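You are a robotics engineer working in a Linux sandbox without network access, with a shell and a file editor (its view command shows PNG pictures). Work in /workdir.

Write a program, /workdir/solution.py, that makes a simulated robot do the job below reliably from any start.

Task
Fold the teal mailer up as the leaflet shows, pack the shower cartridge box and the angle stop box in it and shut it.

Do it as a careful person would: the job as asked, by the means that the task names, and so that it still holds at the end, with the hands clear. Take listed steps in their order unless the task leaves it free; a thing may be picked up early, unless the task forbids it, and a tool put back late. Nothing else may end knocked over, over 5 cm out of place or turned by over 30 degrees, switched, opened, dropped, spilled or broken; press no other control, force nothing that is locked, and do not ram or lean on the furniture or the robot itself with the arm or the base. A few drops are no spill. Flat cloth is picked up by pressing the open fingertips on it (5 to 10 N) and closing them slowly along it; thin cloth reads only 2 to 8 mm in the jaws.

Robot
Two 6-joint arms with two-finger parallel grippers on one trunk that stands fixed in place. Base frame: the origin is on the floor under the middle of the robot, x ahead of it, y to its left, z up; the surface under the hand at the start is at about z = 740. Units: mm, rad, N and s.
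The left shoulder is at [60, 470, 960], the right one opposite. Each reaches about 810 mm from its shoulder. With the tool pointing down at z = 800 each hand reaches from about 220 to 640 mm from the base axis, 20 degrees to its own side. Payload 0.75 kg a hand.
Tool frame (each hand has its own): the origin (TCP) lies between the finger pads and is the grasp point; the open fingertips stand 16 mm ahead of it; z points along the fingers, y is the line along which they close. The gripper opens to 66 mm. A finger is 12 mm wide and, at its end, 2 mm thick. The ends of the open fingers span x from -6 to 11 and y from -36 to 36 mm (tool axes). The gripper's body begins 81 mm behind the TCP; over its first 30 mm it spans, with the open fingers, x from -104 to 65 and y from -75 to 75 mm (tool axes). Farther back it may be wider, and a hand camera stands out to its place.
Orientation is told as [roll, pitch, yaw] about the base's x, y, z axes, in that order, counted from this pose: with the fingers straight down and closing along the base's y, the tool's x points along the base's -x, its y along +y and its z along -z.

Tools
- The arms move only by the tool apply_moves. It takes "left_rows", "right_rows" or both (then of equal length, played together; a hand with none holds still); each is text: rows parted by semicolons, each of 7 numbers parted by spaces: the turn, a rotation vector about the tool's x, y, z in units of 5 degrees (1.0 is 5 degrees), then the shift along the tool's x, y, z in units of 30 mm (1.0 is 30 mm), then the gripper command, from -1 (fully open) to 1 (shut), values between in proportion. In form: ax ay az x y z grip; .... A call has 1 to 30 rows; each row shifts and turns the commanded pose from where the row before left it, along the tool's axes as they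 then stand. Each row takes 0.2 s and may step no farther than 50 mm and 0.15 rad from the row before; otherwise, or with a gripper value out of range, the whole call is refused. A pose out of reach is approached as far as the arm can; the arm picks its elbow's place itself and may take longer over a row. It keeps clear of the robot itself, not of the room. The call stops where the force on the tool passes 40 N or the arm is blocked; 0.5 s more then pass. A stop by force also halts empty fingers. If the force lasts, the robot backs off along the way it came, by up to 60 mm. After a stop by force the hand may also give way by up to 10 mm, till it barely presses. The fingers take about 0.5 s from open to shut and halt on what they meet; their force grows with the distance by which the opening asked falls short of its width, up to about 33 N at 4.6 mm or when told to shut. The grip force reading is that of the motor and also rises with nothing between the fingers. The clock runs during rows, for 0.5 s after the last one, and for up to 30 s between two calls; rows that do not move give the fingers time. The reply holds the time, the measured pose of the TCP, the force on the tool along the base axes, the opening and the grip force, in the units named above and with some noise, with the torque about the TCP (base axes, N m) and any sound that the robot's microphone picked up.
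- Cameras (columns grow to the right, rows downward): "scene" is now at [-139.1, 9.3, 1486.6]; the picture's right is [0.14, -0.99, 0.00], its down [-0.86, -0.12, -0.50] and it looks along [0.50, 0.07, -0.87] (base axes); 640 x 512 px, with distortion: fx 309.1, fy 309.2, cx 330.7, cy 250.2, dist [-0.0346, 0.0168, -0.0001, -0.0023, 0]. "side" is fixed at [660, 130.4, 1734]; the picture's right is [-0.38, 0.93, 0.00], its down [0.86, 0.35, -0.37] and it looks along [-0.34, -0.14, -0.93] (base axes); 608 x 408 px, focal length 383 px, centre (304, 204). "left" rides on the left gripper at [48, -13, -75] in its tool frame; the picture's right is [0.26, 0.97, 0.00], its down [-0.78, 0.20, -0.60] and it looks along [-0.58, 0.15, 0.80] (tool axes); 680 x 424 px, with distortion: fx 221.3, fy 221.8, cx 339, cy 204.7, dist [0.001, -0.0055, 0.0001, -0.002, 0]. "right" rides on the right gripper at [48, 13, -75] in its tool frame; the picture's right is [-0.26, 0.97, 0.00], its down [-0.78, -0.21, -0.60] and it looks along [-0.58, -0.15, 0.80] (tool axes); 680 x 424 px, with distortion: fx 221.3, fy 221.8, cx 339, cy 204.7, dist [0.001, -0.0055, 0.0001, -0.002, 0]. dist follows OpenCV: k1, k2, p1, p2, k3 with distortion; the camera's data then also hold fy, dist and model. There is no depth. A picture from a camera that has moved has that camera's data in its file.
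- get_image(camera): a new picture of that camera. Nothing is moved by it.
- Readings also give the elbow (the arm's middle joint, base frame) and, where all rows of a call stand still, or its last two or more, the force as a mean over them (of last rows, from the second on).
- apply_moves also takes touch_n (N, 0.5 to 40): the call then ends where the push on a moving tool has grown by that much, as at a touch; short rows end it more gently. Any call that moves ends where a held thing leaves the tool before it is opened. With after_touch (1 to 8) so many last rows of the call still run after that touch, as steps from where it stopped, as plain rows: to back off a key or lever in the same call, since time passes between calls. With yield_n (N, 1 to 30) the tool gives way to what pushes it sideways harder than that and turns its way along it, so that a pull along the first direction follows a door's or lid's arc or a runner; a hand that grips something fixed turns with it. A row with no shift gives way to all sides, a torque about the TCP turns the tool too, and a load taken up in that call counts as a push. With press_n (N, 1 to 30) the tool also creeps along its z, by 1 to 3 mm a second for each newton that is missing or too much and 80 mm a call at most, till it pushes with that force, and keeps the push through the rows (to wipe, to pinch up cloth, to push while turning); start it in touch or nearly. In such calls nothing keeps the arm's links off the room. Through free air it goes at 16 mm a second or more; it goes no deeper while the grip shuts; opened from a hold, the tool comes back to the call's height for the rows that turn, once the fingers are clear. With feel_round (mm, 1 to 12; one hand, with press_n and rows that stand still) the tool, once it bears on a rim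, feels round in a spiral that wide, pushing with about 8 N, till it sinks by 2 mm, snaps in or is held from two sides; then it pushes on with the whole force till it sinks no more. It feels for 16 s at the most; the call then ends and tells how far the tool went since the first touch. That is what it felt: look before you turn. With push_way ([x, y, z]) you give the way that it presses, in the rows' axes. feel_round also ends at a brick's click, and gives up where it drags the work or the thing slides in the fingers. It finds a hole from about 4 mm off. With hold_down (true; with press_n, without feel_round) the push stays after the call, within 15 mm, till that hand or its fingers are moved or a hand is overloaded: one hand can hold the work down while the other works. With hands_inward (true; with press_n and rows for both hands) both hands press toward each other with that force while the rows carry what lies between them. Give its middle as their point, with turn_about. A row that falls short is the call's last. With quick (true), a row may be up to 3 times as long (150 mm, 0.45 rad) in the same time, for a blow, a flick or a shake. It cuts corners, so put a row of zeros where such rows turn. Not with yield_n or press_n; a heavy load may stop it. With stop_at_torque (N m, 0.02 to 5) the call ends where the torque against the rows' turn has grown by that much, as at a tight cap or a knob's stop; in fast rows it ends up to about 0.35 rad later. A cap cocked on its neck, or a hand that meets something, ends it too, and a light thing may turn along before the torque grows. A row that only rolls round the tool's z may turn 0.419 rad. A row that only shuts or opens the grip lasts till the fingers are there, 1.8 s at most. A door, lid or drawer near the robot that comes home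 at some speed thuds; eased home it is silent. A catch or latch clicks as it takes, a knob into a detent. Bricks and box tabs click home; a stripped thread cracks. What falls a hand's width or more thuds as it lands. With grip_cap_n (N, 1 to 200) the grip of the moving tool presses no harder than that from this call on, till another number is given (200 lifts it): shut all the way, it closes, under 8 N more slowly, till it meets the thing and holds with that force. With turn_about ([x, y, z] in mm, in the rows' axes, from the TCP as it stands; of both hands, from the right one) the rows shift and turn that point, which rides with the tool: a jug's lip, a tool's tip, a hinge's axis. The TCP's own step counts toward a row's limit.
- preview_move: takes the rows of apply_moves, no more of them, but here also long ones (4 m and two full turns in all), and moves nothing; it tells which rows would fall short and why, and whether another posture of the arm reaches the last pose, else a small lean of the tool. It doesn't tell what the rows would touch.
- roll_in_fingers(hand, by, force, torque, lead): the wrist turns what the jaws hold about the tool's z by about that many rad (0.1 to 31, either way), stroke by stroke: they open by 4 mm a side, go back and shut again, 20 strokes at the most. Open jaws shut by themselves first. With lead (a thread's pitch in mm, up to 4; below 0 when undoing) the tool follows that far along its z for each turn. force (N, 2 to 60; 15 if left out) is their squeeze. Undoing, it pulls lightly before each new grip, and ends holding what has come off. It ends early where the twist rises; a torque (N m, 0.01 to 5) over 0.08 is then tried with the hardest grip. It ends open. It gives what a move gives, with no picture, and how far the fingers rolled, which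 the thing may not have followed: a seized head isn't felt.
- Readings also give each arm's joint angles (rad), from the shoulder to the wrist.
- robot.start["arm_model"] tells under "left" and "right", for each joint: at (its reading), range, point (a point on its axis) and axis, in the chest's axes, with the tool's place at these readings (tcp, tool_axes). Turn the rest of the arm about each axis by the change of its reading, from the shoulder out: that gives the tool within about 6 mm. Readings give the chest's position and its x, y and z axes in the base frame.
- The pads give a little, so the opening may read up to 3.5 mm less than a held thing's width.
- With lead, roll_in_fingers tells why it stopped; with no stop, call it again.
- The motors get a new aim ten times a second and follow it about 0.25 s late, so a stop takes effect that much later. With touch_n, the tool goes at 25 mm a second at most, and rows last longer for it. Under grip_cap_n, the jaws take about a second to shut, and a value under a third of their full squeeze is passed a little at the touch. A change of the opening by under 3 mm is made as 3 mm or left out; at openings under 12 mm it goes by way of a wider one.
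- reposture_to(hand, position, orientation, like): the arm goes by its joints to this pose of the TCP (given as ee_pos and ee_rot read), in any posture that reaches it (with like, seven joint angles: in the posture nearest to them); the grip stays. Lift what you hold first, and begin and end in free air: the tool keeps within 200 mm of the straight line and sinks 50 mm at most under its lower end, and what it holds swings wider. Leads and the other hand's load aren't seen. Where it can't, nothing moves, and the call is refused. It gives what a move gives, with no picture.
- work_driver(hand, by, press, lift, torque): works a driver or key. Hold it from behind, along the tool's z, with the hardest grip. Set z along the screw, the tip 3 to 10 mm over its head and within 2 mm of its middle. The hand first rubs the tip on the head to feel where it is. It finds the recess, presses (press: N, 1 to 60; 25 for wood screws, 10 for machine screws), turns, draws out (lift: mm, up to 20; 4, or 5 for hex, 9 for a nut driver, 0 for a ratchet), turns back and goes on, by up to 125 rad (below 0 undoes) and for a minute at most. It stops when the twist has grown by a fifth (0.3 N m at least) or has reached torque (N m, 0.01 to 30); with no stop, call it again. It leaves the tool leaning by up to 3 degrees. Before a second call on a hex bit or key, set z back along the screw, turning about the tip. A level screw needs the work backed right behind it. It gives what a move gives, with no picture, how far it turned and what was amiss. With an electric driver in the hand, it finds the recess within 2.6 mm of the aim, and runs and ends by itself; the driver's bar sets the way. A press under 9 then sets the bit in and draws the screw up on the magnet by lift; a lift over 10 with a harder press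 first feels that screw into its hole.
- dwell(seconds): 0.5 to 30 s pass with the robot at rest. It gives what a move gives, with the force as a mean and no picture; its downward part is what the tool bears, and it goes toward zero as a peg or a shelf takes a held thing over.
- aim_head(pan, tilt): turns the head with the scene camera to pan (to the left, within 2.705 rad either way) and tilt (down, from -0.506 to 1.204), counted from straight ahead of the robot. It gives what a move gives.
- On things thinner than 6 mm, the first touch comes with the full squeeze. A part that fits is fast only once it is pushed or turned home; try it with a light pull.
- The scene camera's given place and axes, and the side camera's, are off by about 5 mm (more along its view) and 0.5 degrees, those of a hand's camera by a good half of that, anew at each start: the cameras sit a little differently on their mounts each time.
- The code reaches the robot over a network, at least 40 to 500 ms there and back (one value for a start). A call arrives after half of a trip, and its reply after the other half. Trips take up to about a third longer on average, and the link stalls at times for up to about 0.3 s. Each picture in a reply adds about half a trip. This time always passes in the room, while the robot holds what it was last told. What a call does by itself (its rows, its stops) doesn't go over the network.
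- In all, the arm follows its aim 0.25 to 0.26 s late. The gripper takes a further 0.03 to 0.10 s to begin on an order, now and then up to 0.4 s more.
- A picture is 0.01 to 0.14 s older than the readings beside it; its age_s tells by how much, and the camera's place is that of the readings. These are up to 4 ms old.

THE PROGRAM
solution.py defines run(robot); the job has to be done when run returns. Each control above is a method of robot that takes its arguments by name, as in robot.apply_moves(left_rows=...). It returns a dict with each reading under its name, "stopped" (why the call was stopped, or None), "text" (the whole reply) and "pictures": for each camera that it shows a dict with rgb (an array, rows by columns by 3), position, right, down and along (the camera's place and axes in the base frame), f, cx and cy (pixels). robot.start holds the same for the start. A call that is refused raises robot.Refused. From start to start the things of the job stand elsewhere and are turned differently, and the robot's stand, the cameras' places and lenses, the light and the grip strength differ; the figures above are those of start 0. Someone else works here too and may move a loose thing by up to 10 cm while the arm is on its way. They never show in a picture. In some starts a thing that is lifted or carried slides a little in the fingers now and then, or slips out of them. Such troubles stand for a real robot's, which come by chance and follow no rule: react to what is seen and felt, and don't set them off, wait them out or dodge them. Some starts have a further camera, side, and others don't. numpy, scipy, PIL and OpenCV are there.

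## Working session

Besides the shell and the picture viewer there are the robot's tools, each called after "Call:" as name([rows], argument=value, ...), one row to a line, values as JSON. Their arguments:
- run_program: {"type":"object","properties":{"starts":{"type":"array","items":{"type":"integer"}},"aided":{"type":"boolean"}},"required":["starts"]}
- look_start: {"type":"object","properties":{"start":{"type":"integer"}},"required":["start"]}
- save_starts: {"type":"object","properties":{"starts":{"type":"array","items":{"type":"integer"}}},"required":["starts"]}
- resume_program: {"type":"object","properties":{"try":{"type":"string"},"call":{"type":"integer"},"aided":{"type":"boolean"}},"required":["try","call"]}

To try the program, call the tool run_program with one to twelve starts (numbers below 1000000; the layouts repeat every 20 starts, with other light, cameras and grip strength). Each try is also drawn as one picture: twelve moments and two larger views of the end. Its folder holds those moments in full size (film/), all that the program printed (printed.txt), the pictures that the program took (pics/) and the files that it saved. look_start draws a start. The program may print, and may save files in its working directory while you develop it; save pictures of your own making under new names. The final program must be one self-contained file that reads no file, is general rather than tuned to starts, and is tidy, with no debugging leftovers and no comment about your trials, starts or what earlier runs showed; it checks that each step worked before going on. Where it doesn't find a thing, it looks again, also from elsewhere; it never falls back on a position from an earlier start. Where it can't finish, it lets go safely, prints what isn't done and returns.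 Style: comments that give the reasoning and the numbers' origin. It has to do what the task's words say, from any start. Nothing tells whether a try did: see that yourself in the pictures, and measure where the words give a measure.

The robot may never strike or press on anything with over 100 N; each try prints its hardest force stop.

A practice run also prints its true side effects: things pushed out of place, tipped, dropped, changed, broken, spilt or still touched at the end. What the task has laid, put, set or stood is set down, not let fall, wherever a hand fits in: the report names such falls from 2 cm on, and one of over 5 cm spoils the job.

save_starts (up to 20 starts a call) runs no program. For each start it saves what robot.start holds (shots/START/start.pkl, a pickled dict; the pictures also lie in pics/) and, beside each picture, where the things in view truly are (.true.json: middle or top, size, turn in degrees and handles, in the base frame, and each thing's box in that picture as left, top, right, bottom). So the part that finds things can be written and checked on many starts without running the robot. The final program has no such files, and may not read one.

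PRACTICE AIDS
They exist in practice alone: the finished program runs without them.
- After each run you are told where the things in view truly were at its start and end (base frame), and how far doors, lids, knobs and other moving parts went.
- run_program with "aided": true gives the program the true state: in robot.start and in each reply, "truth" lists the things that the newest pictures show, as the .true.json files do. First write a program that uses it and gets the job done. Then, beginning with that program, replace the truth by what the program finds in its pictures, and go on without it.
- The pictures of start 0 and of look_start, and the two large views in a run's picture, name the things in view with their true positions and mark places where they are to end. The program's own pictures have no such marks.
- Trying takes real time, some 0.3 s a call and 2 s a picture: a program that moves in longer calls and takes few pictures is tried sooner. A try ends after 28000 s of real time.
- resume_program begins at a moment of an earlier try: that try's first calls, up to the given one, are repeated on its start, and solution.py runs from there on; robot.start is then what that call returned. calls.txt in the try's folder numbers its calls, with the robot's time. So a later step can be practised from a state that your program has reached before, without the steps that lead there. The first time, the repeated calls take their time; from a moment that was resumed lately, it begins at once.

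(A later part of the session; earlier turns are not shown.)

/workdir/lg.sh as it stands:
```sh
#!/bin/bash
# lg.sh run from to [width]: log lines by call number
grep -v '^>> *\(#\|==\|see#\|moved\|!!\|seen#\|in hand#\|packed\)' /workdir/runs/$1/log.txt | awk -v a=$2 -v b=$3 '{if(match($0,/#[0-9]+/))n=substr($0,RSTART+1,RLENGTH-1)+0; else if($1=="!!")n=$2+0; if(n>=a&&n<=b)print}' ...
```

```bash
cd /workdir && sed -n 640,935p dev/f_job.py
```

```text
        self.carry(arm, arm.swing_way(arm.p, frame(-EZ, rot(EZ, -15 * side) @ R[:, 1])))
        self.carry(arm, [dict(p=sight.point(side * 185, -10, box.size[2] / 2 + 26), R=R, step=14)], within=2)
        self.look_in_hand(arm)
        spot = sight.point(x, 2, CARD)
        p = self.landing(arm, spot)
        # In one go over the wall, which is 54 mm high, and down again.
        self.carry(arm, [dict(p=np.r_[arm.p[:2], p[2] + 61], step=14), dict(p=p + 61 * EZ, step=14), dict(n=2), dict(p=p + 18 * EZ, step=10)])
        self.set_down(arm, spot)
        arm.fly([dict(p=sight.point(side * 190, -10, 130))])

    def packed(self, box):
        # The space that leaves room for the wings, the tuck flap and the lid.
        return box.lies_within(self.views, self.sight.centre() + block((-78, 78), (-44, 48), (CARD, 46)) @ self.sight.axes())

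    # --- the lid
    def seat_rims(self):
        """Press both rims down to their stops, where they leave the wings the most room."""
        sight = self.sight
        self.touch_down({arm: (sight.point(arm.side * 85, -5, 54), self.abreast(arm, 41)) for arm in self.arms}, 14, 56)
        self.say('seated', *self.arms)
        self.unpin(*self.arms)
        sight.settle({name + end: angle for name, angle in (('rim', 94), ('inner', 85)) for end in END.values()})

    def steady(self, arm, x, push):
        """Hold the box down by the rim on the arm's own side, the fingers low and clear of the wing."""
        X = self.sight.axes()[0] * arm.side
        aim = spot = self.sight.point(arm.side * x, -20, 54)
        self.touch_down({arm: (spot, self.abreast(arm, 20))}, push, 46, above=60 * X + 40 * EZ)
        for _ in range(3):
            self.say('steady', arm)
            off = (arm.where() - spot) @ X
            if abs(off) < 1.2:
                break
            aim = aim - 0.8 * off * X
            arm.fly([dict(n=2), dict(p=arm.p + 7 * EZ, step=4)])
            self.press({arm: aim}, push)

    def twist(self, arm, panel, point, inward, top, hold):
        """Grip a flap by its faces and turn it about its crease with the wrist.

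        point, inward: where the fingertips go and the way they point, on the flat blank.
        """
        sight = self.sight
        p, Q = sight.posed(panel, point, {panel: top / 2})
        held = min((frame(inward, way) for way in (EZ, -EZ)), key=lambda R: abs(arm.kin.posture(p, Q @ R)[5]))

        def pose(angle, back=0):
            p, Q = sight.posed(panel, point - back * held[:, 2], {panel: angle})
            return dict(p=p, R=Q @ held)

        start, rest = sight.angle(panel), top - spring(top)
        arm.work_with(TIP)
        arm.fly(arm.swing_way(**pose(start, 70), opening=36))
        arm.fly([pose(start)], within=1.5)
        arm.follow([dict(opening=0, n=4)], grip_cap_n=200)
        self.say('gripped', arm)
        for part in np.array_split(np.linspace(start, top, 27), 3):
            arm.follow([pose(angle) for angle in part])
            self.say('twist %.0f' % part[-1], arm)
        self.hold(hold)
        arm.follow([pose(angle) for angle in np.linspace(top, rest, 12)])
        self.say('back', arm)
        arm.fly([dict(opening=20, n=3), pose(rest, 70)])
        sight.expect(panel, rest, 5)
        self.say('free')

    def fold_wing(self, arm):
        side, wing = arm.side, 'wing' + END[arm.side]
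        top = 162 if self.sight.angle(wing) > 70 else 159  # a little farther if it has been tried before
        self.twist(arm, wing, vec(side * 113, 170, CARD / 2), vec(-side * sind(20), -cosd(20), 0), top, 30)

    def start_tuck(self, arm):
        side = arm.side
        self.twist(arm, 'tuck', vec(side * 62, 229, CARD / 2), vec(-side * cosd(10), -sind(10), 0), 100, 60)

    def push_lid(self, arm, top, push, hold):
        """Push the lid down to `top` with the shut fingertips and hold it there."""
        sight = self.sight
        R, rest = self.abreast(arm, 75), sight.angle('lid')

        def touch(angle, clear=0):
            # While the lid is steep, its top edge meets the fingers' flank, 7 mm out from their tips.
            p, Q = sight.posed('lid', vec(arm.side * 4, 186, -clear - np.interp(angle, (0, 20, 80), (7, 3, 1.2))), {'lid': angle})
            return dict(p=p, force=Q[:, 2] * push * np.clip((angle - rest) / 15, 0, 1))

        arm.work_with(TIP)
        first = touch(rest, 10)['p']
        # The way behind the upright lid leads over the tuck flap's top.
        above = first + arm.side * 35 * sight.axes()[0] + np.interp(rest, (0, 45), (75, 50)) * EZ
        arm.fly([dict(p=np.r_[arm.p[:2], max(arm.p[2], above[2])])])
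        arm.fly(arm.swing_way(above, R, opening=0))
        arm.fly([dict(p=first)], within=2)
        for part in np.array_split(np.linspace(rest, top, 30), 4):
            arm.follow([touch(angle) for angle in part])
            self.say('lid %.0f' % part[-1], arm)
        arm.insist(1.5, 8)
        self.say('insisted', arm)
        self.hold(hold)
        arm.follow([dict(touch(angle), force=0 * EZ) for angle in np.linspace(top, 30 if top < 90 else 80, 12)])
        arm.fly([dict(p=arm.p + 70 * EZ)])
        self.say('off')

    def steer_tuck(self, arm, bend=121):
        """Take the corner of lid and tuck flap between the fingertips and lead the flap in behind the front wall."""
        sight, side = self.sight, arm.side
        X, Y, _ = sight.axes()
        upright, rests = self.abreast(arm, 75), (sight.angle('lid'), sight.angle('tuck'))

        def straddle(lid, tuck, clear=0):
            angles = {'lid': lid, 'tuck': tuck}
            a, A = sight.posed('lid', vec(side * 24, 162, 0), angles)
            b, B = sight.posed('tuck', vec(side * 24, 229, 0), angles)
            R = rot(X, np.degrees(np.arctan2((a - b) @ EZ, (a - b) @ Y))) @ upright
            return dict(p=(a + b) / 2 - (1.2 + clear) * R[:, 2], R=R, opening=min(np.linalg.norm(a - b), OPEN),
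                        force=A[:, 2] * 2 * (lid > rests[0]) + B[:, 2] * 4 * strain(tuck, rests[1]))

        def follow_up(lid, y, roll, opening, push):
            p, Q = sight.posed('lid', vec(side * 24, y, -1.2), {'lid': lid})
            return dict(p=p - rot(X, roll) @ Y * opening / 2, R=rot(X, roll) @ upright, opening=opening, force=Q[:, 2] * push, n=3)

        arm.work_with(TIP)
        first = straddle(*rests, 10)
        arm.fly(arm.swing_way(first['p'] + 40 * EZ, first['R'], opening=first['opening']))
        arm.fly([dict(p=first['p'])], within=2)
        stages = [rests, (52, rests[1] + 5), (52, 80), (52, 100), (54, bend), (61, bend), (66, bend), (72, bend - 2)]
        for a, b in zip(stages, stages[1:]):
            arm.follow([straddle(*angles) for angles in np.linspace(a, b, 6)[1:]], grip_cap_n=200)
            self.say('steer %s' % np.array(b), arm)
            if not arm.insist(1.5, 6):
                self.say('insisted', arm)
        # The flap is now behind the wall. The front finger leaves it, and the rear one takes the lid on down.
        for stage in ((72, 162, 10, 40, 3), (72, 166, 0, 54, 3), (75, 176, 0, OPEN, 3), (79, 176, 0, OPEN, 4), (83, 176, 0, OPEN, 5), (86, 176, 0, OPEN, 5)):
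            arm.follow([follow_up(*stage)])
            self.say('follow %s' % (stage,), arm)
        self.hold(15)
        self.lift_off(arm)
        sight.expect('lid', 85, 8)
        sight.expect('tuck', 91, 8)
        self.say('off')

    # --- the steps, each tried until the pictures show it done
    def let_go(self):
        """Take all force off, put down what is held, and back both hands out the way they point."""
        for arm in self.arms:
            try:
                if arm.load and abs(arm.gap() - arm.load.size[1]) < 6:
                    spot = WAITING_SPOTS[arm.hand]
                    self.carry(arm, [dict(p=np.r_[arm.p[:2], TABLE + 90]), dict(p=spot + 90 * EZ), dict(p=spot + 45 * EZ)])
                    self.set_down(arm, spot)
            except Trouble as trouble:
                print(trouble)
            arm.load = None
            arm.work_with(TIP)
            arm.from_here()
            clear = arm.p - 45 * arm.R[:, 2]
            ways = [[dict(force=0 * EZ, opening=arm.gap(), n=2), dict(opening=min(arm.gap() + 12, OPEN), n=3)]]
            if arm.p[2] < TABLE + 145:
                ways += [[dict(p=clear, step=10)], [dict(p=np.r_[clear[:2], max(clear[2], TABLE + 150)])]]
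            for way in ways:
                try:
                    arm.follow(way)
                except Trouble as trouble:
                    print(trouble)

    def repeat(self, what, done, act, tries, look=None):
        """done(slack) tells whether the step is done; after the last try a little less will do."""
        for _ in range(tries):
            if done(0):
                return
            try:
                act()
            except Trouble as trouble:
                print(f'{what}: {trouble}')
                self.troubled = True
                self.let_go()
            (look or self.survey)()
            self.note(what)  # DEV
        if not done(1):
            raise Trouble(what + ' did not work')

    def put_back(self):
        """Bring the mailer back to its working pose if it has wandered, while a hand can still get at it."""
        sight, least, self.troubled = self.sight, int(not self.troubled), False
        if not any(arm.force.any() for arm in self.arms) and max(sight.angle('lid'), sight.angle('tuck')) < 25:
            try:
                self.repeat('putting the mailer back', lambda slack: self.placed(max(slack, least)),
                            self.slide if sight.angle('front') > 60 else self.drag_blank, 4)
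            except Trouble as trouble:
                print(trouble)

    def step(self, what, done, act, tries):
        def attempt():
            self.put_back()
            act()

        self.repeat(what, done, attempt, tries)

    def bent(self, least, *panels):
        return lambda slack: all(self.sight.angle(panel) >= least - 4 * slack for panel in panels)

    def pinch_front(self):
        sight = self.sight
        start = max(sight.angle('front'), 0)
        self.pinch(self.right, sight.point(74, -51.5, 0), -sight.axes()[1], 50.5, start, 40 if start < 4 else 52, 1, self.left)
        sight.expect('front', 5 if start < 4 else 20, 10)

    def pinch_side(self, arm):
        sight, side = self.sight, arm.side
        self.pinch(arm, sight.point(side * 148, -22, 0), sight.axes()[0] * side, 51.8, 0, 36, -side)
        for name, angle in (('outer', 2), ('rim', 2), ('inner', 8)):
            sight.expect(name + END[side], angle, 2 + angle / 3)

    def fold_side(self, arm, holder):
        sight, side = self.sight, arm.side
        names = [name + END[side] for name in ('outer', 'rim', 'inner')]

        def lifted(slack):
            return self.side_edge(side, map(sight.angle, names))[0][2] > TABLE + 4 - 2 * slack

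        def pin():
            self.pin(holder, -side * 45, -22, sight.axes()[0] * side, 72, 15, -1)

        def stand():
            self.make_room(self.boxes[side > 0], arm)
            pin()
            self.raise_side(arm, holder)
            self.unpin(holder)

        def roll():
            if sight.angle('outer' + END[-side]) > 60:
                pin()
                self.roll_side(arm, holder, [])
            else:
                self.roll_side(arm, holder, self.hold_ears(holder))

        self.step('lifting the edge of the%s side' % END[side], lifted, lambda: self.pinch_side(arm), 6)
        self.step('raising the%s outer wall' % END[side], self.bent(38, names[0]), stand, 4)
        self.step('rolling the%s inner wall in' % END[side], self.bent(78, *names), roll, 4)
        sight.settle({name + END[side]: 89.5 for name in ('outer', 'rim', 'inner', 'front ear', 'back ear')})

    def fold_box(self):
        left, right = self.arms
        self.find_blank()
        for arm in self.arms:
            self.calibrate(arm)
        for box, arm in zip(self.boxes, self.arms):
            self.make_room(box, arm)
        self.survey()
        self.repeat('placing the blank', self.placed, self.drag_blank, 14)
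        self.step('lifting the front wall', self.bent(15, 'front'), self.pinch_front, 10)
        self.step('raising the front wall', self.bent(70, 'front'), lambda: self.push_front(right, left, 133), 3)
        self.step('lifting the back wall', self.bent(14, 'back'), lambda: self.start_back(right, left), 3)
        self.step('raising the back wall', self.bent(70, 'back'), lambda: self.push_back(right, left, 133), 3)
        for arm, holder in ((right, left), (left, right)):
            ears = [wall + ' ear' + END[arm.side] for wall in ('front', 'back')]
            self.step('folding the%s ears in' % END[arm.side], self.bent(72, *ears), lambda: self.push_ears(arm, holder), 3)
        for arm, holder in ((right, left), (left, right)):
            self.fold_side(arm, holder)
        self.sight.settle({'front': 89.5, 'back': 89.5})
        self.seat_rims()
        self.survey()

    def pack(self):
        for box, arm, x, closing in zip(self.boxes, self.arms, (-29, 46), (1, 0)):
            self.step(f'packing the {box.name}', lambda slack: self.packed(box), lambda: self.put_in(box, arm, x, closing), 5)

    def shut_box(self):
        left, right = self.arms
        sight = self.sight

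        def held(holder, x, push, act):
            self.steady(holder, x, push)
            act()
            self.unpin(holder)

        def crease_lid():
            self.push_lid(left, 82, 3, 30)
            sight.expect('lid', 48, 5)

        def close_lid():
            lid, tuck = sight.angle('lid'), sight.angle('tuck')
            if lid > 68 or tuck > 85:
                self.park(right)
                self.push_lid(left, 91, 5, 30)
                sight.expect('lid', 90, 5)
            elif tuck < 44:
                held(right, 85, 14, lambda: self.start_tuck(left))
            elif lid < 38:
                held(right, 90.3, 18, crease_lid)
            else:
                held(right, 90.3, 18, lambda: self.steer_tuck(left))

        for arm, holder in ((right, left), (left, right)):
            self.step('folding the%s wing' % END[arm.side], self.bent(90, 'wing' + END[arm.side]),
                      lambda: held(holder, 85, 14, lambda: self.fold_wing(arm)), 3)
        self.step('shutting the lid', lambda slack: sight.angle('lid') > 89 - 3 * slack and sight.angle('tuck') > 75, close_lid, 9)
```

```bash
cd /workdir && cat dev/c_arm.py dev/e_bot.py dev/z_debug.py mk.sh dev/x22.py
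```

```text
# ------------------------------------------------------------------ the arms
JOINTS = [0, 1, 3, 4, 5, 6]  # the third of the seven readings belongs to no joint
# Measured on the arms: how stiff each joint's motor is (N mm/rad), and by how much (rad)
# friction keeps it short of its aim.
STIFFNESS = vec(80, 230, 220, 50, 90, 15) * 1000
STICKING = vec(0.004, 0.0115, 0.0085, 0.004, 0.0035, 0.006)
OPEN = 66.0
TIP = vec(3, 0, 16)  # middle of the shut fingertips, in tool axes
# The finger on the +y side with the jaws shut: a pyramid from the tip to the knuckle, then a post.
FINGER = np.array([(-3, 0, 16), (9, 0, 16), (-3, 2.5, 16), (9, 2.5, 16), (-21, 7, -58), (29, 6, -52),
                   (29, 20, -52), (24, 27, -60), (-21, 26, -60), (-21, 8, -81), (19, 8, -81),
                   (19, 30, -81), (-21, 30, -81)], float)


def block(xs, ys, zs):
    return np.array([(x, y, z) for x in xs for y in ys for z in zs], float)


# The gripper's body is a cross of the fingers' rail and the camera bracket, then comes the wrist.
BODY = [block((-22, 22), (-75, 75), (-120, -81)), block((-104, 65), (-25, 25), (-140, -65)),
        block((-35, 35), (-35, 35), (-230, -110))]
DECK = block((-200, 172), (-600, 600), (700, 835))  # the robot's own base, which hides the table's near edge


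class Kinematics:
    def __init__(self, start, hand):
        model, chest = start['arm_model'][hand], np.array(start['chest position'], float)
        self.at = np.array(model['at'])[JOINTS]
        self.low, self.high = np.array(model['range'])[JOINTS].T
        self.points = np.array(model['point'], float)[JOINTS] + chest
        self.axes = np.array([unit(model['axis'][j]) for j in JOINTS])
        self.tcp = np.array(model['tcp']) + chest
        self.tool = Rotation.from_matrix(np.array(model['tool_axes']).T).as_matrix()

    def forward(self, q):
        """The TCP, the tool's axes, and each joint's axis and a point on it."""
        R, t, axes, points = np.eye(3), np.zeros(3), [], []
        for axis, point, turn in zip(self.axes, self.points, q - self.at):
            axes.append(R @ axis)
            points.append(R @ point + t)
            Q = expm(axis * turn)
            t, R = t + R @ (point - Q @ point), R @ Q
        return R @ self.tcp + t, R @ self.tool, np.array(axes), np.array(points)

    def inverse(self, p, R, q):
        """Joint angles near q for a pose, and what is left (mm; turns count at the hand's length)."""
        q = np.array(q, float)
        for _ in range(60):
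            now, Q, axes, points = self.forward(q)
            error = np.r_[p - now, logm(R @ Q.T) * 200]
            if np.abs(error).max() < 0.01:
                break
            J = np.r_[np.cross(axes, now - points).T, axes.T * 200]
            step = np.linalg.solve(J.T @ J + np.eye(6) * min(100, error @ error * 0.01 + 1e-3), J.T @ error)
            q += step * min(1, 0.3 / np.abs(step).max())
        return q, np.abs(error).max()

    def posture(self, p, R):
        """The one posture used for a pose: elbow up, wrist bent downward."""
        q = self.inverse(p, R, self.at)[0]
        if q[4] < 0:
            q[3:] = q[3] + np.pi, -q[4], q[5] + np.pi
        return wrap(q, 2 * np.pi)

    def allows(self, q):
        return bool(((q > self.low + 0.06) & (q < self.high - 0.06)).all())


class Arm:
    """One arm, steered by the true pose (p, R) of a working point `tip` on the tool.

    The motors get that pose's joint angles, less the encoders' offsets that the cameras
    have shown, plus what friction will swallow, plus what it takes to press with `force`.
    """

    def __init__(self, bot, hand):
        self.bot, self.hand = bot, hand
        self.side = -1 if hand == 'left' else 1  # the arm reaches in along side * y
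        self.kin = Kinematics(bot.reading, hand)
        self.offsets = np.zeros(6)
        self.tip, self.opening, self.load = TIP, OPEN, None
        # Per joint: a steady lag and the friction's band, learnt from moves through the air.
        self.lag = np.c_[np.zeros(6), STICKING]
        self.lag_cov = np.tile(np.diag([0.003 ** 2, 0.002 ** 2]), (6, 1, 1))
        self.restart()

    def read_pose(self):
        r = self.bot.reading
        turn = Rotation.from_euler('xyz', r[self.hand + '_ee_rot']).as_matrix()
        return np.array(r[self.hand + '_ee_pos'], float), turn @ np.diag([-1.0, 1, -1])

    def read_joints(self, pose=None):
        near = np.array(self.bot.reading[self.hand + '_joint angles'])[JOINTS]
        return self.kin.inverse(*(pose or self.read_pose()), near)[0]

    def true_pose(self):
        return self.kin.forward(self.read_joints() + self.offsets)[:2]

    def where(self):
        p, R = self.true_pose()
        return p + R @ self.tip

    def gap(self):
        return self.bot.reading[self.hand + '_opening']

    def felt(self):
        return np.array(self.bot.reading[self.hand + '_ft_force'], float)

    def from_here(self):
        """Plan on from where the hand has got to, not from where it was sent."""
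        self.q, self.p, self.R = self.read_joints(), self.where(), self.true_pose()[1]

    def restart(self):
        """After a stop the robot takes the measured pose as its command."""
        self.from_here()
        self.sent, self.aim = self.read_pose(), self.q.copy()
        self.force, self.extra, self.lean, self.give = np.zeros(3), np.zeros(3), np.zeros(6), np.zeros(6)

    def work_with(self, tip):
        self.p, self.tip = self.p + self.R @ (tip - self.tip), tip

    def row(self, p, R, opening):
        """The row that takes the command toward this pose, as far as a row may."""
        p0, R0 = self.sent
        turn = logm(R0.T @ R)
        part = 1 / max(1, np.linalg.norm(p - p0) / 49, np.linalg.norm(turn) / 0.147)
        self.sent = p0 + (p - p0) * part, R0 @ expm(turn * part)
        values = np.r_[np.degrees(turn) / 5 * part, (p - p0) @ R0 / 30 * part, np.clip(1 - 2 * opening / OPEN, -1, 1)]
        return ' '.join('%.5f' % v for v in values)

    def solve(self, p, R, near):
        q, left = self.kin.inverse(p - R @ self.tip, R, near + self.offsets)
        if left > 0.5 or not self.kin.allows(q - self.offsets):
            raise OutOfReach(f'the {self.hand} hand cannot reach {np.round(p)}')
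        return q - self.offsets

    def plan(self, way):
        """Commands, one a row, through the waypoints: dicts of p, R, opening, force, step (mm a row), n (rows)."""
        before, commands = dict(self.__dict__), []
        try:
            for point in way:
                p0, R0, f0 = self.p, self.R, self.force
                p1, R1, f1 = point.get('p', p0), point.get('R', R0), point.get('force', f0)
                self.opening = point.get('opening', self.opening)
                turn = logm(R0.T @ R1)
                # A row may carry the TCP 50 mm and 0.15 rad; the rest is room for the corrections.
                n = int(np.ceil(max(point.get('n', 1), np.linalg.norm(p1 - p0) / point.get('step', 25),
                                    np.linalg.norm(p1 - p0 - (R1 - R0) @ self.tip) / 34,
                                    np.linalg.norm(turn) / 0.1) - 1e-6))
                for t in np.arange(1, n + 1) / n:
                    commands += self.step_to(p0 + (p1 - p0) * t, R0 @ expm(turn * t), f0 + (f1 - f0) * t)
                self.p, self.R, self.force = p1, R1, f1
        except OutOfReach:
            self.__dict__.update(before)
            raise
        return commands

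    def step_to(self, p, R, force):
        q = self.solve(p, R, self.q)
        if np.abs(q - self.q).max() > 0.35:
            raise OutOfReach(f'the {self.hand} wrist would whip round at {np.round(p)}')
        _, _, axes, points = self.kin.forward(q + self.offsets)
        give = np.cross(axes, p - points) @ (force + self.extra * force.any()) / STIFFNESS
        # Friction acts against the way a joint last went; it flips within a milliradian.
        self.lean = np.clip(self.lean + (q - self.q + 0.3 * (give - self.give)) / 0.001, -1, 1)
        self.lag_cov = self.lag_cov + np.diag([np.abs(q - self.q).max() * 0.006 ** 2, 0])
        self.q, self.give = q, give
        before, self.aim = self.aim, q + self.lag[:, 0] + self.lean * self.lag[:, 1] + give
        (p0, R0), (p1, R1) = self.kin.forward(before)[:2], self.kin.forward(self.aim)[:2]
        n = int(max(np.linalg.norm(p1 - p0) / 48, np.linalg.norm(logm(R0.T @ R1)) / 0.145)) + 1
        return [self.command(before + (self.aim - before) * (i + 1) / n) for i in range(n)]

    def command(self, aim):
        return *self.kin.forward(aim)[:2], self.opening

    def learn(self, q_before):
        """Kalman step for each joint that has just slid to rest in free air."""
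        q = self.read_joints()
        for j in range(6):
            if abs(q[j] - q_before[j]) > 0.003 and abs(self.lean[j]) == 1:
                h, P = vec(1, self.lean[j]), self.lag_cov[j]
                gain = P @ h / (h @ P @ h + 0.002 ** 2)
                self.lag[j] += gain * (self.aim[j] - q[j] - h @ self.lag[j])
                P -= np.outer(gain, h @ P)

    def follow(self, way, **options):
        self.bot.play({self: way}, **options)

    def fly(self, way, within=None):
        """Follow the way through free air; with `within`, nudge until that near its end."""
        self.bot.fly({self: way}, within)

    def insist(self, within, most):
        """In touch: push on, by up to `most` N more than planned, till the tip is that near its place."""
        for _ in range(3):
            short = self.p - self.where()
            if np.linalg.norm(short) < within:
                return True
            self.q = self.read_joints()
            _, _, axes, points = self.kin.forward(self.q + self.offsets)
            levers = np.cross(axes, self.p - points)
            extra = self.extra + 0.7 * np.linalg.solve(levers.T @ (levers / STIFFNESS[:, None]), short)
            self.extra = extra / max(1, np.linalg.norm(extra) / most)
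            self.follow([{}])
        return np.linalg.norm(self.p - self.where()) < within

    def swing_way(self, p, R, **point):
        """Waypoints that turn all joints evenly, which no wrist singularity can upset."""
        q0, q1 = self.q, self.solve(p, R, self.kin.posture(p - R @ self.tip, R) - self.offsets)
        n = int(np.abs(q1 - q0).max() / 0.055) + 1
        poses = [self.kin.forward(q0 + (q1 - q0) * i / n + self.offsets)[:2] for i in range(1, n + 1)]
        return [dict(point, p=tcp + Q @ self.tip, R=Q, step=40) for tcp, Q in poses]

    def fingers(self):
        """Corner points of both fingers in the base frame."""
        p, R = self.true_pose()
        return [p + ((FINGER + EY * self.gap() / 2) * vec(1, s, 1)) @ R.T for s in (1, -1)]

    def links(self):
        """Rough convex bodies of the gripper's body, the forearm and the upper arm."""
        p, R, _, points = self.kin.forward(self.read_joints() + self.offsets)
        cube = block(*[(-32, 32)] * 3)
        return [p + part @ R.T for part in BODY] + [np.r_[points[i] + cube, points[j] + cube] for i, j in ((1, 2), (2, 4))]


# ------------------------------------------------------------------ the robot as a whole
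class Bot:
    def __init__(self, robot):
        self.robot, self.reading = robot, robot.start
        self.arms = self.left, self.right = Arm(self, 'left'), Arm(self, 'right')
        self.sight = Sight(self)

    def arm(self, hand):
        return self.left if hand == 'left' else self.right

    def call(self, control, **arguments):
        reply = getattr(self.robot, control)(**arguments)
        if 'left_ee_pos' in reply:
            self.reading = reply
        return reply

    def picture(self, camera):
        return self.call('get_image', camera=camera)['pictures'][camera]

    def play(self, ways, **options):
        """Take each arm along its way, together."""
        before = {arm: dict(arm.__dict__) for arm in ways}
        try:
            plans = {arm: arm.plan(way) for arm, way in ways.items()}
        except OutOfReach:
            for arm in ways:
                arm.__dict__.update(before[arm])
            raise
        count, done = max(map(len, plans.values())), 0
        for _ in range(count + 3):
            sent = {arm: arm.sent for arm in plans}
            rows = {arm.hand + '_rows': ';'.join(arm.row(*plan[min(i, len(plan) - 1)]) for i in range(done, min(done + 30, count)))
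                    for arm, plan in plans.items()}
            try:
                reply, options = self.call('apply_moves', **rows, **options), {}
            except self.robot.Refused as refusal:
                for arm in plans:
                    arm.sent = sent[arm]
                    arm.from_here()
                raise Trouble(f'a move was refused: {refusal}')
            if 'left the tool' in (reply['stopped'] or '') and not any(arm.load for arm in ways):
                # Card sliding past a finger counts as a loss. Any stop slackens both arms, so both go on.
                for arm in self.arms:
                    arm.sent = arm.read_pose()
                    plans.setdefault(arm, [arm.command(arm.aim)])
                done += max(int(re.search(r'row (\d+)', reply['text']).group(1)), 1)
                count = max(count, done + 2)
            elif reply['stopped'] or 'short' in reply['text']:
                for arm in self.arms:
                    arm.restart()
                raise Trouble(reply['stopped'] or 'a move fell short')
            else:
                done += 30
            if done >= count:
                break

    def fly(self, ways, within=None):
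        for arm in ways:
            arm.extra = np.zeros(3)
        for _ in range(4):
            before = {arm: arm.read_joints() for arm in ways}
            self.play({arm: [dict(way[0], force=np.zeros(3))] + way[1:] for arm, way in ways.items()})
            for arm in ways:
                arm.learn(before[arm])
            ways = {arm: [{}] for arm in ways if within and np.linalg.norm(arm.where() - arm.p) > within}
            if not ways:
                break
            for arm in ways:
                arm.q = arm.read_joints()


# ================= development only
import pickle, base64
np.set_printoptions(precision=1, suppress=True, linewidth=200)
TN={'front wall':'front','back wall':'back','lid':'lid','tuck flap':'tuck'}
for _e in ('left','right'):
    TN.update({f'{_e} front ear':f'front ear {_e}',f'{_e} back ear':f'back ear {_e}',f'{_e} lid wing':f'wing {_e}',f'{_e} outer wall':f'outer {_e}',f'{_e} wall top':f'rim {_e}',f'{_e} inner wall':f'inner {_e}'})
def short(n): return ''.join(w[0] for w in n.split()) if ' ' in n else n
class DevBot(Job):
    def __init__(s,robot):
        s.n=0;s.T={};s.last={};s.S={};s.mark=None
        if 'SNAP' in globals():
            d=pickle.loads(base64.b64decode(SNAP));s.robot=robot
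            s.__dict__.update(d['bot']);s.arms=s.left,s.right=Arm.__new__(Arm),Arm.__new__(Arm);s.sight=Sight.__new__(Sight)
            s.views=[];bs=s.boxes;s.boxes=[Box.__new__(Box) for _ in bs]
            for o,v in zip(s.boxes,bs): o.__dict__.update(v)
            for o,v in zip((*s.arms,s.sight),d['parts']): o.__dict__.update(v);o.bot=s
            for a in s.arms: a.__dict__.setdefault('extra',np.zeros(3));k=Kinematics.__new__(Kinematics);k.__dict__.update(a.kin);a.kin=k
        else: super().__init__(robot)
        s.upd(robot.start)
    def snap(s):
        bot={k:v for k,v in s.__dict__.items() if k not in('robot','arms','left','right','sight','views','boxes')}
        bot['boxes']=[b.__dict__ for b in s.boxes]
        bot['reading']={k:v for k,v in s.reading.items() if k not in('pictures','truth','arm_model')}
        parts=[{k:(v.__dict__ if k=='kin' else None if k=='load' else v) for k,v in o.__dict__.items() if k!='bot'} for o in (*s.arms,s.sight)]
        with open('state.pkl','ab') as f: pickle.dump(dict(n=s.n,bot=bot,parts=parts),f)
    def log(s,*a):
        if 'DRY' in globals(): print(*a)
        with open('log.txt','a') as f: print(*a,file=f)
    def upd(s,r):
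        for t in r.get('truth') or []:
            o=s.T.get(t['name']);s.T[t['name']]=dict(t,n=s.n)
            if o and t['name'] in('teal mailer','shower cartridge box','angle stop box'):
                d=np.linalg.norm(np.subtract(o['centre'],t['centre']))
                if d>12 and not any(a.load and a.load.name==t['name'] for a in getattr(s,'arms',())): s.log('   moved',s.n,t['name'],o['centre'],t['centre'],o['yaw'],t['yaw'])
    def call(s,control,**k):
        s.n+=1;r=super().call(control,**k);s.upd(r)
        if r.get('stopped') or 'short' in r.get('text','') or s.extra(r): s.log('!!',s.n,control,(r.get('stopped') or '')[:70],s.extra(r)[:200])
        return r
    def picture(s,camera):
        s.snap();pic=super().picture(camera)
        if 'DRY' not in globals():
            with open('v%03d_%s.pkl'%(s.n,camera),'wb') as f: pickle.dump(dict(pic,T=s.T,rgb=cv2.imencode('.png',np.ascontiguousarray(pic['rgb']))[1]),f)
        return pic
    def play(s,ways,**k):
        if 'DRY' in globals(): s.robot.bot=s
        return super().play(ways,**k)
    def extra(s,r):
        std=('time_s','left_','right_','chest','head pan','right joints','left joints','stopped in','stops so far')
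        return ' | '.join(l for l in r.get('text','').split('\n') if l.strip() and not l.startswith(std)) if 'left_ee_pos' in r else ''
    def tang(s,name): return s.truth().get(name,0)
    def truth(s): return {TN[k[12:]]:t['now'] for k,t in s.T.items() if k[12:] in TN}
    def tr(s,full=False):
        cur={short(k):round(v) for k,v in s.truth().items()};m=s.T.get('teal mailer');o=[]
        if m: cur['M']=(*m['centre'],m['yaw'],m['tilt'])
        for k,v in cur.items():
            if (full and v!=0) or s.last.get(k,0)!=v: o.append(f'{k}={v:.0f}' if k!='M' else 'M=(%.0f %.0f %.0f y%.0f t%.0f)'%v)
        s.last=cur;return ' '.join(o)
    def say(s,tag,*arms):
        Q=s.sight.axes();o=f'#{s.n} {tag}'
        for a in arms:
            p=a.where();o+=f" {a.hand[0]}{Q@(p-s.sight.centre())} e{Q@(p-a.p)} F{np.round(Q@a.felt()).astype(int)}"+(' w%.1f'%a.gap() if 1<a.gap()<64 else '')
        s.log(o,s.tr());s.snap()
    def debug_fit(s,views,x,hits,share):
        m=s.T.get('teal mailer');t=s.truth();o=''
        if m: o='d(%.1f %.1f %.1f)'%(x[30]-m['centre'][0],x[31]-m['centre'][1],wrap(x[32]-m['yaw']))
        o+=''.join(f' {short(k)}={x[32+INDEX[k]]:.0f}/{v:.0f}' for k,v in t.items() if abs(x[32+INDEX[k]]-v)>2.5)
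        if s.S.get('verbose',1) or share<.6: s.log(f"   see#{s.n} {''.join(v.camera[0] for v in views)} {hits} {share:.2f} {o}")
        for v in views if share<.75 else ():
            off,J,_,uv,_=s.sight.match(v,x,3);im=v.rgb.copy();im[v.usable<.5]//=2
            for p,e in zip(uv,off): cv2.circle(im,tuple(np.round(p).astype(int)),0 if v.camera=='scene' else 1,(255,255,0) if abs(e)<1.5 else (255,0,0),-1)
            if share<.75: cv2.imwrite('o%03d_%s.jpg'%(s.n,v.camera),im[::-1,::-1,::-1] if v.camera!='scene' else im[...,::-1])
    def say_box(s,tag,b):
        t=s.T.get(b.name)
        if t: s.log(f"   {tag}#{s.n} {b.name[:6]} fit {b.misfit:.2f} d{b.p-t['centre']} yaw {wrap(np.degrees(np.arctan2(b.R[1,0],b.R[0,0]))-t['yaw'],180):.1f} tilt {np.degrees(np.arccos(min(1,abs(b.R[2,2])))):.0f}/{t['tilt']}")
    def packed(s,b):
        r=super().packed(b);t=s.T.get(b.name)
        if t: s.log('   packed',r,np.round(getattr(b,'inside',0),2),s.sight.axes()@(t['centre']-vec(*s.T['teal mailer']['centre'][:2],TABLE)),'yaw %.0f'%wrap(t['yaw']-s.sight.yaw(),180),'tilt',t['tilt'])
        return r
    def note(s,what):
        s.snap();cur=s.tr(True).split(' M=');prev=s.S.get('prev',[]);s.S['prev']=cur[0].split()
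        o=f"#{s.n} {what}: "+' '.join(c for c in cur[0].split() if c not in prev)+' '+cur[-1]
        s.log('==',o)
        if 'DRY' not in globals() and not s.S.get('loud'): s.S.setdefault('notes',[]).append(o)
def run(robot):
    b=DevBot(robot)
    global print
    out=print
    def print(*a,**k):
        if 'DRY' not in globals():
            if not k:
                with open('log.txt','a') as f: out('>>',*a,file=f)
        out(*a,**k)
    try: main(b)
    except Trouble as e:
        import traceback;print('TROUBLE',e,[f.name+':%d'%f.lineno for f in traceback.extract_tb(e.__traceback__)][2:])
    finally: b.snap();print(*b.S.get('notes',[])[-2:],sep='\n');print('END',b.n,b.tr(True))
_solve=Arm.solve
def solve(self,p,R,near):
    try: return _solve(self,p,R,near)
    except OutOfReach as e:
        import traceback
        q,left=self.kin.inverse(p-R@self.tip,R,near+self.offsets)
        self.bot.log('   reach',[f.name+':%d'%f.lineno for f in traceback.extract_stack()][-7:-2],np.round(q-self.offsets,2).tolist(),'left %.1f'%left);raise
Arm.solve=solve
#!/bin/bash
# mk.sh dev/x.py [run call]   (x.py defines main(b))
cd /workdir; cat dev/[a-z]_*.py $1 > solution.py
if [ -n "$2" ]; then python3 - "$2" "$3" <<'PY' >> solution.py
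import sys,pickle,base64
sys.path.insert(0,'/workdir')
from tools import snaps
print('SNAP=%r'%base64.b64encode(pickle.dumps(snaps(sys.argv[1])[int(sys.argv[2])])))
PY
fi
python3 -m py_compile solution.py
def main(b):
    b.fold_box();b.pack();b.shut_box();b.park(*b.arms)
```

```bash
cd /workdir && ./lg.sh 058_start204 150 185 220; echo ------; grep -n '^!!\|^>>' runs/058_start206/log.txt | head -20; echo; grep -n '^!!\|^>>' runs/058_start218/log.txt | head; echo; grep '^!!\|^>>' runs/058_start217/log.txt | head; echo;  grep '^!!\|^>>' runs/058_start201/log.txt | head
```

```text
#156 push 51 r[35.7 -90.5 26.1] e[0.7 -7.2 -4.9] F[2 -9 -3] w40.3 l[-51.9 20.4 2.3] e[-1.9 0.4 -0.7] F[0 3 14] front=36 M=(358 2 741 y-90 t0)
#157 push 92 r[34.4 -51.2 41.4] e[-0.6 0.2 -1.6] F[5 -8 4] w39.8 l[-51.9 20.5 2.4] e[-1.9 0.5 -0.6] F[0 3 14] front=89 M=(358 2 741 y-89 t0)
#158 push 133 r[34.6 -25. 29.7] e[-0.4 -0.7 -3.2] F[5 -6 5] w39.3 l[-51.7 20.6 2.5] e[-1.7 0.6 -0.5] F[-2 0 16] front=133
#159 held r[34.9 -23.7 28.3] e[-0.1 0.6 -4.6] F[0 -3 6] w39.5 fer=-3 front=136 fel=-3
 moved 166 teal mailer [358.0, 2.0, 741.0] [345.0, 14.0, 751.0] -89.0 -86.0
!! 166 apply_moves stopped in row 7 (left hand): the arm was blocked; the commanded pose 
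>> raising the front wall: stopped in row 7 (left hand): the arm was blocked; the commanded pose is now the measured one
 see#176 slr 563 0.97 d(-0.3 0.0 -0.1)
== #176 raising the front wall: ber=1 wr=1 or=1 rr=1 fer=-1 front=81 fel=-1 (345 18 742 y-86 t0)
 moved 180 teal mailer [346.0, 18.0, 742.0] [355.0, 0.0, 742.0] -86.0 -89.0
#182 slid front=80 M=(358 0 742 y-90 t0)
------
223:>> TROUBLE rolling the right inner wall in did not work ['fold_box:1784', 'fold_side:1764', 'step:1722', 'repeat:1705']
224:>> END 481 wl=1 bel=73 lid=-1 back=90 ol=1 wr=-1 ber=88 fel=79 front=92 fer=87 or=55 rr=8 ir=83 M=(359 -2 741 y-90 t0)

147:!! 381 apply_moves  heard: click
175:!! 448 apply_moves  heard: click
308:!! 750 apply_moves stopped in row 9 (left hand): the arm was blocked (hand on something o 
309:>> shutting the lid: stopped in row 9 (left hand): the arm was blocked (hand on something outside); the commanded pose is now the measured one
383:>> TROUBLE shutting the lid did not work ['shut_box:1822', 'step:1722', 'repeat:1705']
384:>> END 921 tuck=47 lid=53 wl=90 back=92 wr=95 fer=89 bel=89 or=90 rr=95 ir=84 ber=89 front=91 ol=90 fel=89 rl=95 il=84 M=(381 -31 742 y-106 t0)

!! 195 apply_moves stopped in row 7 (left hand): the arm was blocked; the commanded pose  
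>> raising the front wall: stopped in row 7 (left hand): the arm was blocked; the commanded pose is now the measured one
!! 346 apply_moves  heard: click
!! 415 apply_moves  heard: click
!! 628 apply_moves stopped in row 1 (left hand): the held thing left the tool; the comman 
!! 629 apply_moves stopped in row 3 (left hand): the held thing left the tool; the comman 
>> END 746 wl=91 lid=90 tuck=89 bel=89 back=91 wr=91 ir=86 fer=89 rr=94 ol=90 or=90 rl=95 ber=89 front=89 fel=89 il=84 M=(375 -7 741 y-101 t0)

!! 342 apply_moves  heard: click
!! 401 apply_moves stopped in row 12 (left hand): the held thing left the tool; the comma 
!! 407 apply_moves  heard: click
!! 614 apply_moves stopped in row 1 (left hand): the held thing left the tool; the comman 
>> shutting the lid: the right hand cannot reach [335. -90. 794.]
>> the right hand cannot reach [ 331. -113.  816.]
>> shutting the lid: the right hand cannot reach [ 319. -157.  827.]
>> the right hand cannot reach [335. -95. 802.]
>> shutting the lid: the right hand cannot reach [336. -94. 794.]
>> the right hand cannot reach [ 333. -108.  814.]
```

```bash
cd /workdir && for r in runs/058_*; do echo $r; grep '^==' $r/log.txt | grep -i 'front wall\|back wall' | cut -c1-150; done
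```

```text
runs/058_start200
== #131 lifting the front wall: front=9 (356 2 741 y-89 t0)
== #154 lifting the front wall: front=24 (359 3 741 y-90 t0)
== #177 raising the front wall: fel=-1 front=81 fer=-1 (359 3 741 y-90 t0)
== #196 lifting the back wall: or=1 back=23 (362 2 742 y-91 t0)
== #208 raising the back wall: bel=-1 back=79 ber=-1 wr=2 lid=1 (354 0 742 y-94 t0)
runs/058_start201
== #139 lifting the front wall: front=8 (358 -5 742 y-88 t0)
== #163 lifting the front wall: front=23 (361 -4 742 y-89 t0)
== #189 raising the front wall: rl=1 ol=0 il=1 front=76 tuck=1 or=0 wr=1 ber=1 rr=0 ir=1 (339 164 742 y-157 t0)
== #226 lifting the back wall: back=23 (356 2 742 y-90 t0)
== #238 raising the back wall: bel=-1 back=79 lid=1 wr=2 ber=-1 (349 0 742 y-92 t0)
runs/058_start204
== #148 lifting the front wall: front=16 (358 2 742 y-90 t0)
== #176 raising the front wall: ber=1 wr=1 or=1 rr=1 fer=-1 front=81 fel=-1 (345 18 742 y-86 t0)
== #206 lifting the back wall: back=22 (358 0 742 y-90 t0)
== #218 raising the back wall: ber=-1 wr=2 back=80 lid=1 bel=-1 (353 -2 742 y-92 t0)
runs/058_start205
== #126 lifting the front wall: M=(354 M=(354 3 741 y-89 t0)
== #146 lifting the front wall: M=(352 M=(352 3 741 y-89 t0)
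== #170 lifting the front wall: M=(348 M=(348 3 741 y-89 t0)
== #200 lifting the front wall: front=2 (353 -1 741 y-89 t0)
== #225 lifting the front wall: front=16 (355 0 742 y-89 t0)
== #249 lifting the front wall: front=27 (355 1 742 y-89 t0)
== #270 raising the front wall: fel=-1 front=81 fer=-1 (355 1 741 y-88 t0)
== #293 lifting the back wall: back=23 (355 -1 742 y-89 t0)
== #305 raising the back wall: bel=-1 back=76 lid=1 wr=1 (344 -3 742 y-94 t0)
runs/058_start206
== #140 lifting the front wall: front=17 (355 3 742 y-89 t0)
== #167 raising the front wall: bel=1 ol=0 rl=1 il=1 wr=1 ber=1 front=50 fer=0 or=0 rr=0 ir=0 (377 168 742 y-153 t0)
== #227 raising the front wall: front=80 fer=-1 (367 6 742 y-88 t0)
== #249 lifting the back wall: back=24 or=1 (370 4 742 y-88 t0)
== #261 raising the back wall: bel=-1 lid=1 back=80 wr=2 ber=-1 (367 3 742 y-90 t0)
runs/058_start209
== #149 lifting the front wall: front=13 (353 1 741 y-88 t0)
== #177 lifting the front wall: fel=1 ber=1 ol=0 front=21 rl=1 bel=1 il=1 rr=1 ir=1 (359 -2 742 y-90 t0)
== #198 raising the front wall: wl=1 fel=-1 front=81 fer=-1 (360 -2 742 y-89 t0)
== #223 lifting the back wall: back=22 (360 -3 742 y-89 t0)
== #235 raising the back wall: lid=1 back=76 wr=1 (349 -6 742 y-94 t0)
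runs/058_start212
== #145 lifting the front wall: M=(356 741 M=(356 3 741 y-90 t0)
== #165 lifting the front wall: front=1 (355 3 741 y-90 t0)
== #189 lifting the front wall: front=9 (356 4 741 y-90 t0)
== #212 lifting the front wall: front=25 (357 4 742 y-90 t0)
== #236 raising the front wall: front=76 (362 3 741 y-88 t0)
== #258 lifting the back wall: back=24 (362 5 742 y-88 t0)
== #270 raising the back wall: wr=2 lid=1 ber=-1 back=80 bel=-1 (357 4 741 y-90 t0)
runs/058_start213
== #183 lifting the front wall: front=7 (356 5 741 y-90 t0)
== #209 lifting the front wall: front=24 (358 5 742 y-90 t0)
== #233 raising the front wall: front=75 (364 3 741 y-87 t0)
== #255 lifting the back wall: back=23 or=1 (362 5 742 y-88 t0)
== #267 raising the back wall: lid=1 back=79 wr=2 bel=-1 ber=-1 (357 3 742 y-90 t0)
runs/058_start215
== #138 lifting the front wall: front=6 (359 -5 741 y-90 t0)
== #164 lifting the front wall: front=25 (361 -5 742 y-90 t0)
== #187 raising the front wall: front=74 (368 -6 741 y-86 t0)
== #208 lifting the back wall: back=24 or=1 (367 -3 742 y-86 t0)
== #220 raising the back wall: wr=2 ber=-1 lid=1 back=79 bel=-1 (363 -5 742 y-89 t0)
runs/058_start217
== #153 lifting the front wall: front=12 (357 3 741 y-90 t0)
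== #178 lifting the front wall: front=27 (358 4 742 y-90 t0)
== #205 raising the front wall: wr=1 fer=-1 rr=1 or=1 ber=1 front=81 fel=-1 (348 22 742 y-88 t0)
== #233 lifting the back wall: back=23 (355 -2 742 y-90 t0)
== #245 raising the back wall: lid=1 bel=-1 back=79 wr=2 ber=-1 (349 -4 742 y-93 t0)
runs/058_start218
== #177 lifting the front wall: front=16 (351 -2 742 y-92 t0)
== #205 raising the front wall: front=22 (392 -2 742 y-68 t0)
== #238 raising the front wall: wr=1 fer=-1 or=1 rr=1 ber=1 front=80 fel=-1 (357 9 741 y-87 t0)
== #258 lifting the back wall: back=22 (361 12 742 y-87 t0)
== #270 raising the back wall: lid=1 back=78 wr=2 bel=-1 (351 9 742 y-91 t0)
runs/058_start219
== #149 lifting the front wall: front=8 (356 -2 741 y-89 t0)
== #174 lifting the front wall: front=24 (357 -1 742 y-88 t0)
== #201 raising the front wall: front=79 (359 -1 741 y-86 t0)
== #222 lifting the back wall: back=22 or=1 (360 0 742 y-87 t0)
== #234 raising the back wall: lid=1 back=77 wr=2 (352 -3 742 y-91 t0)
```

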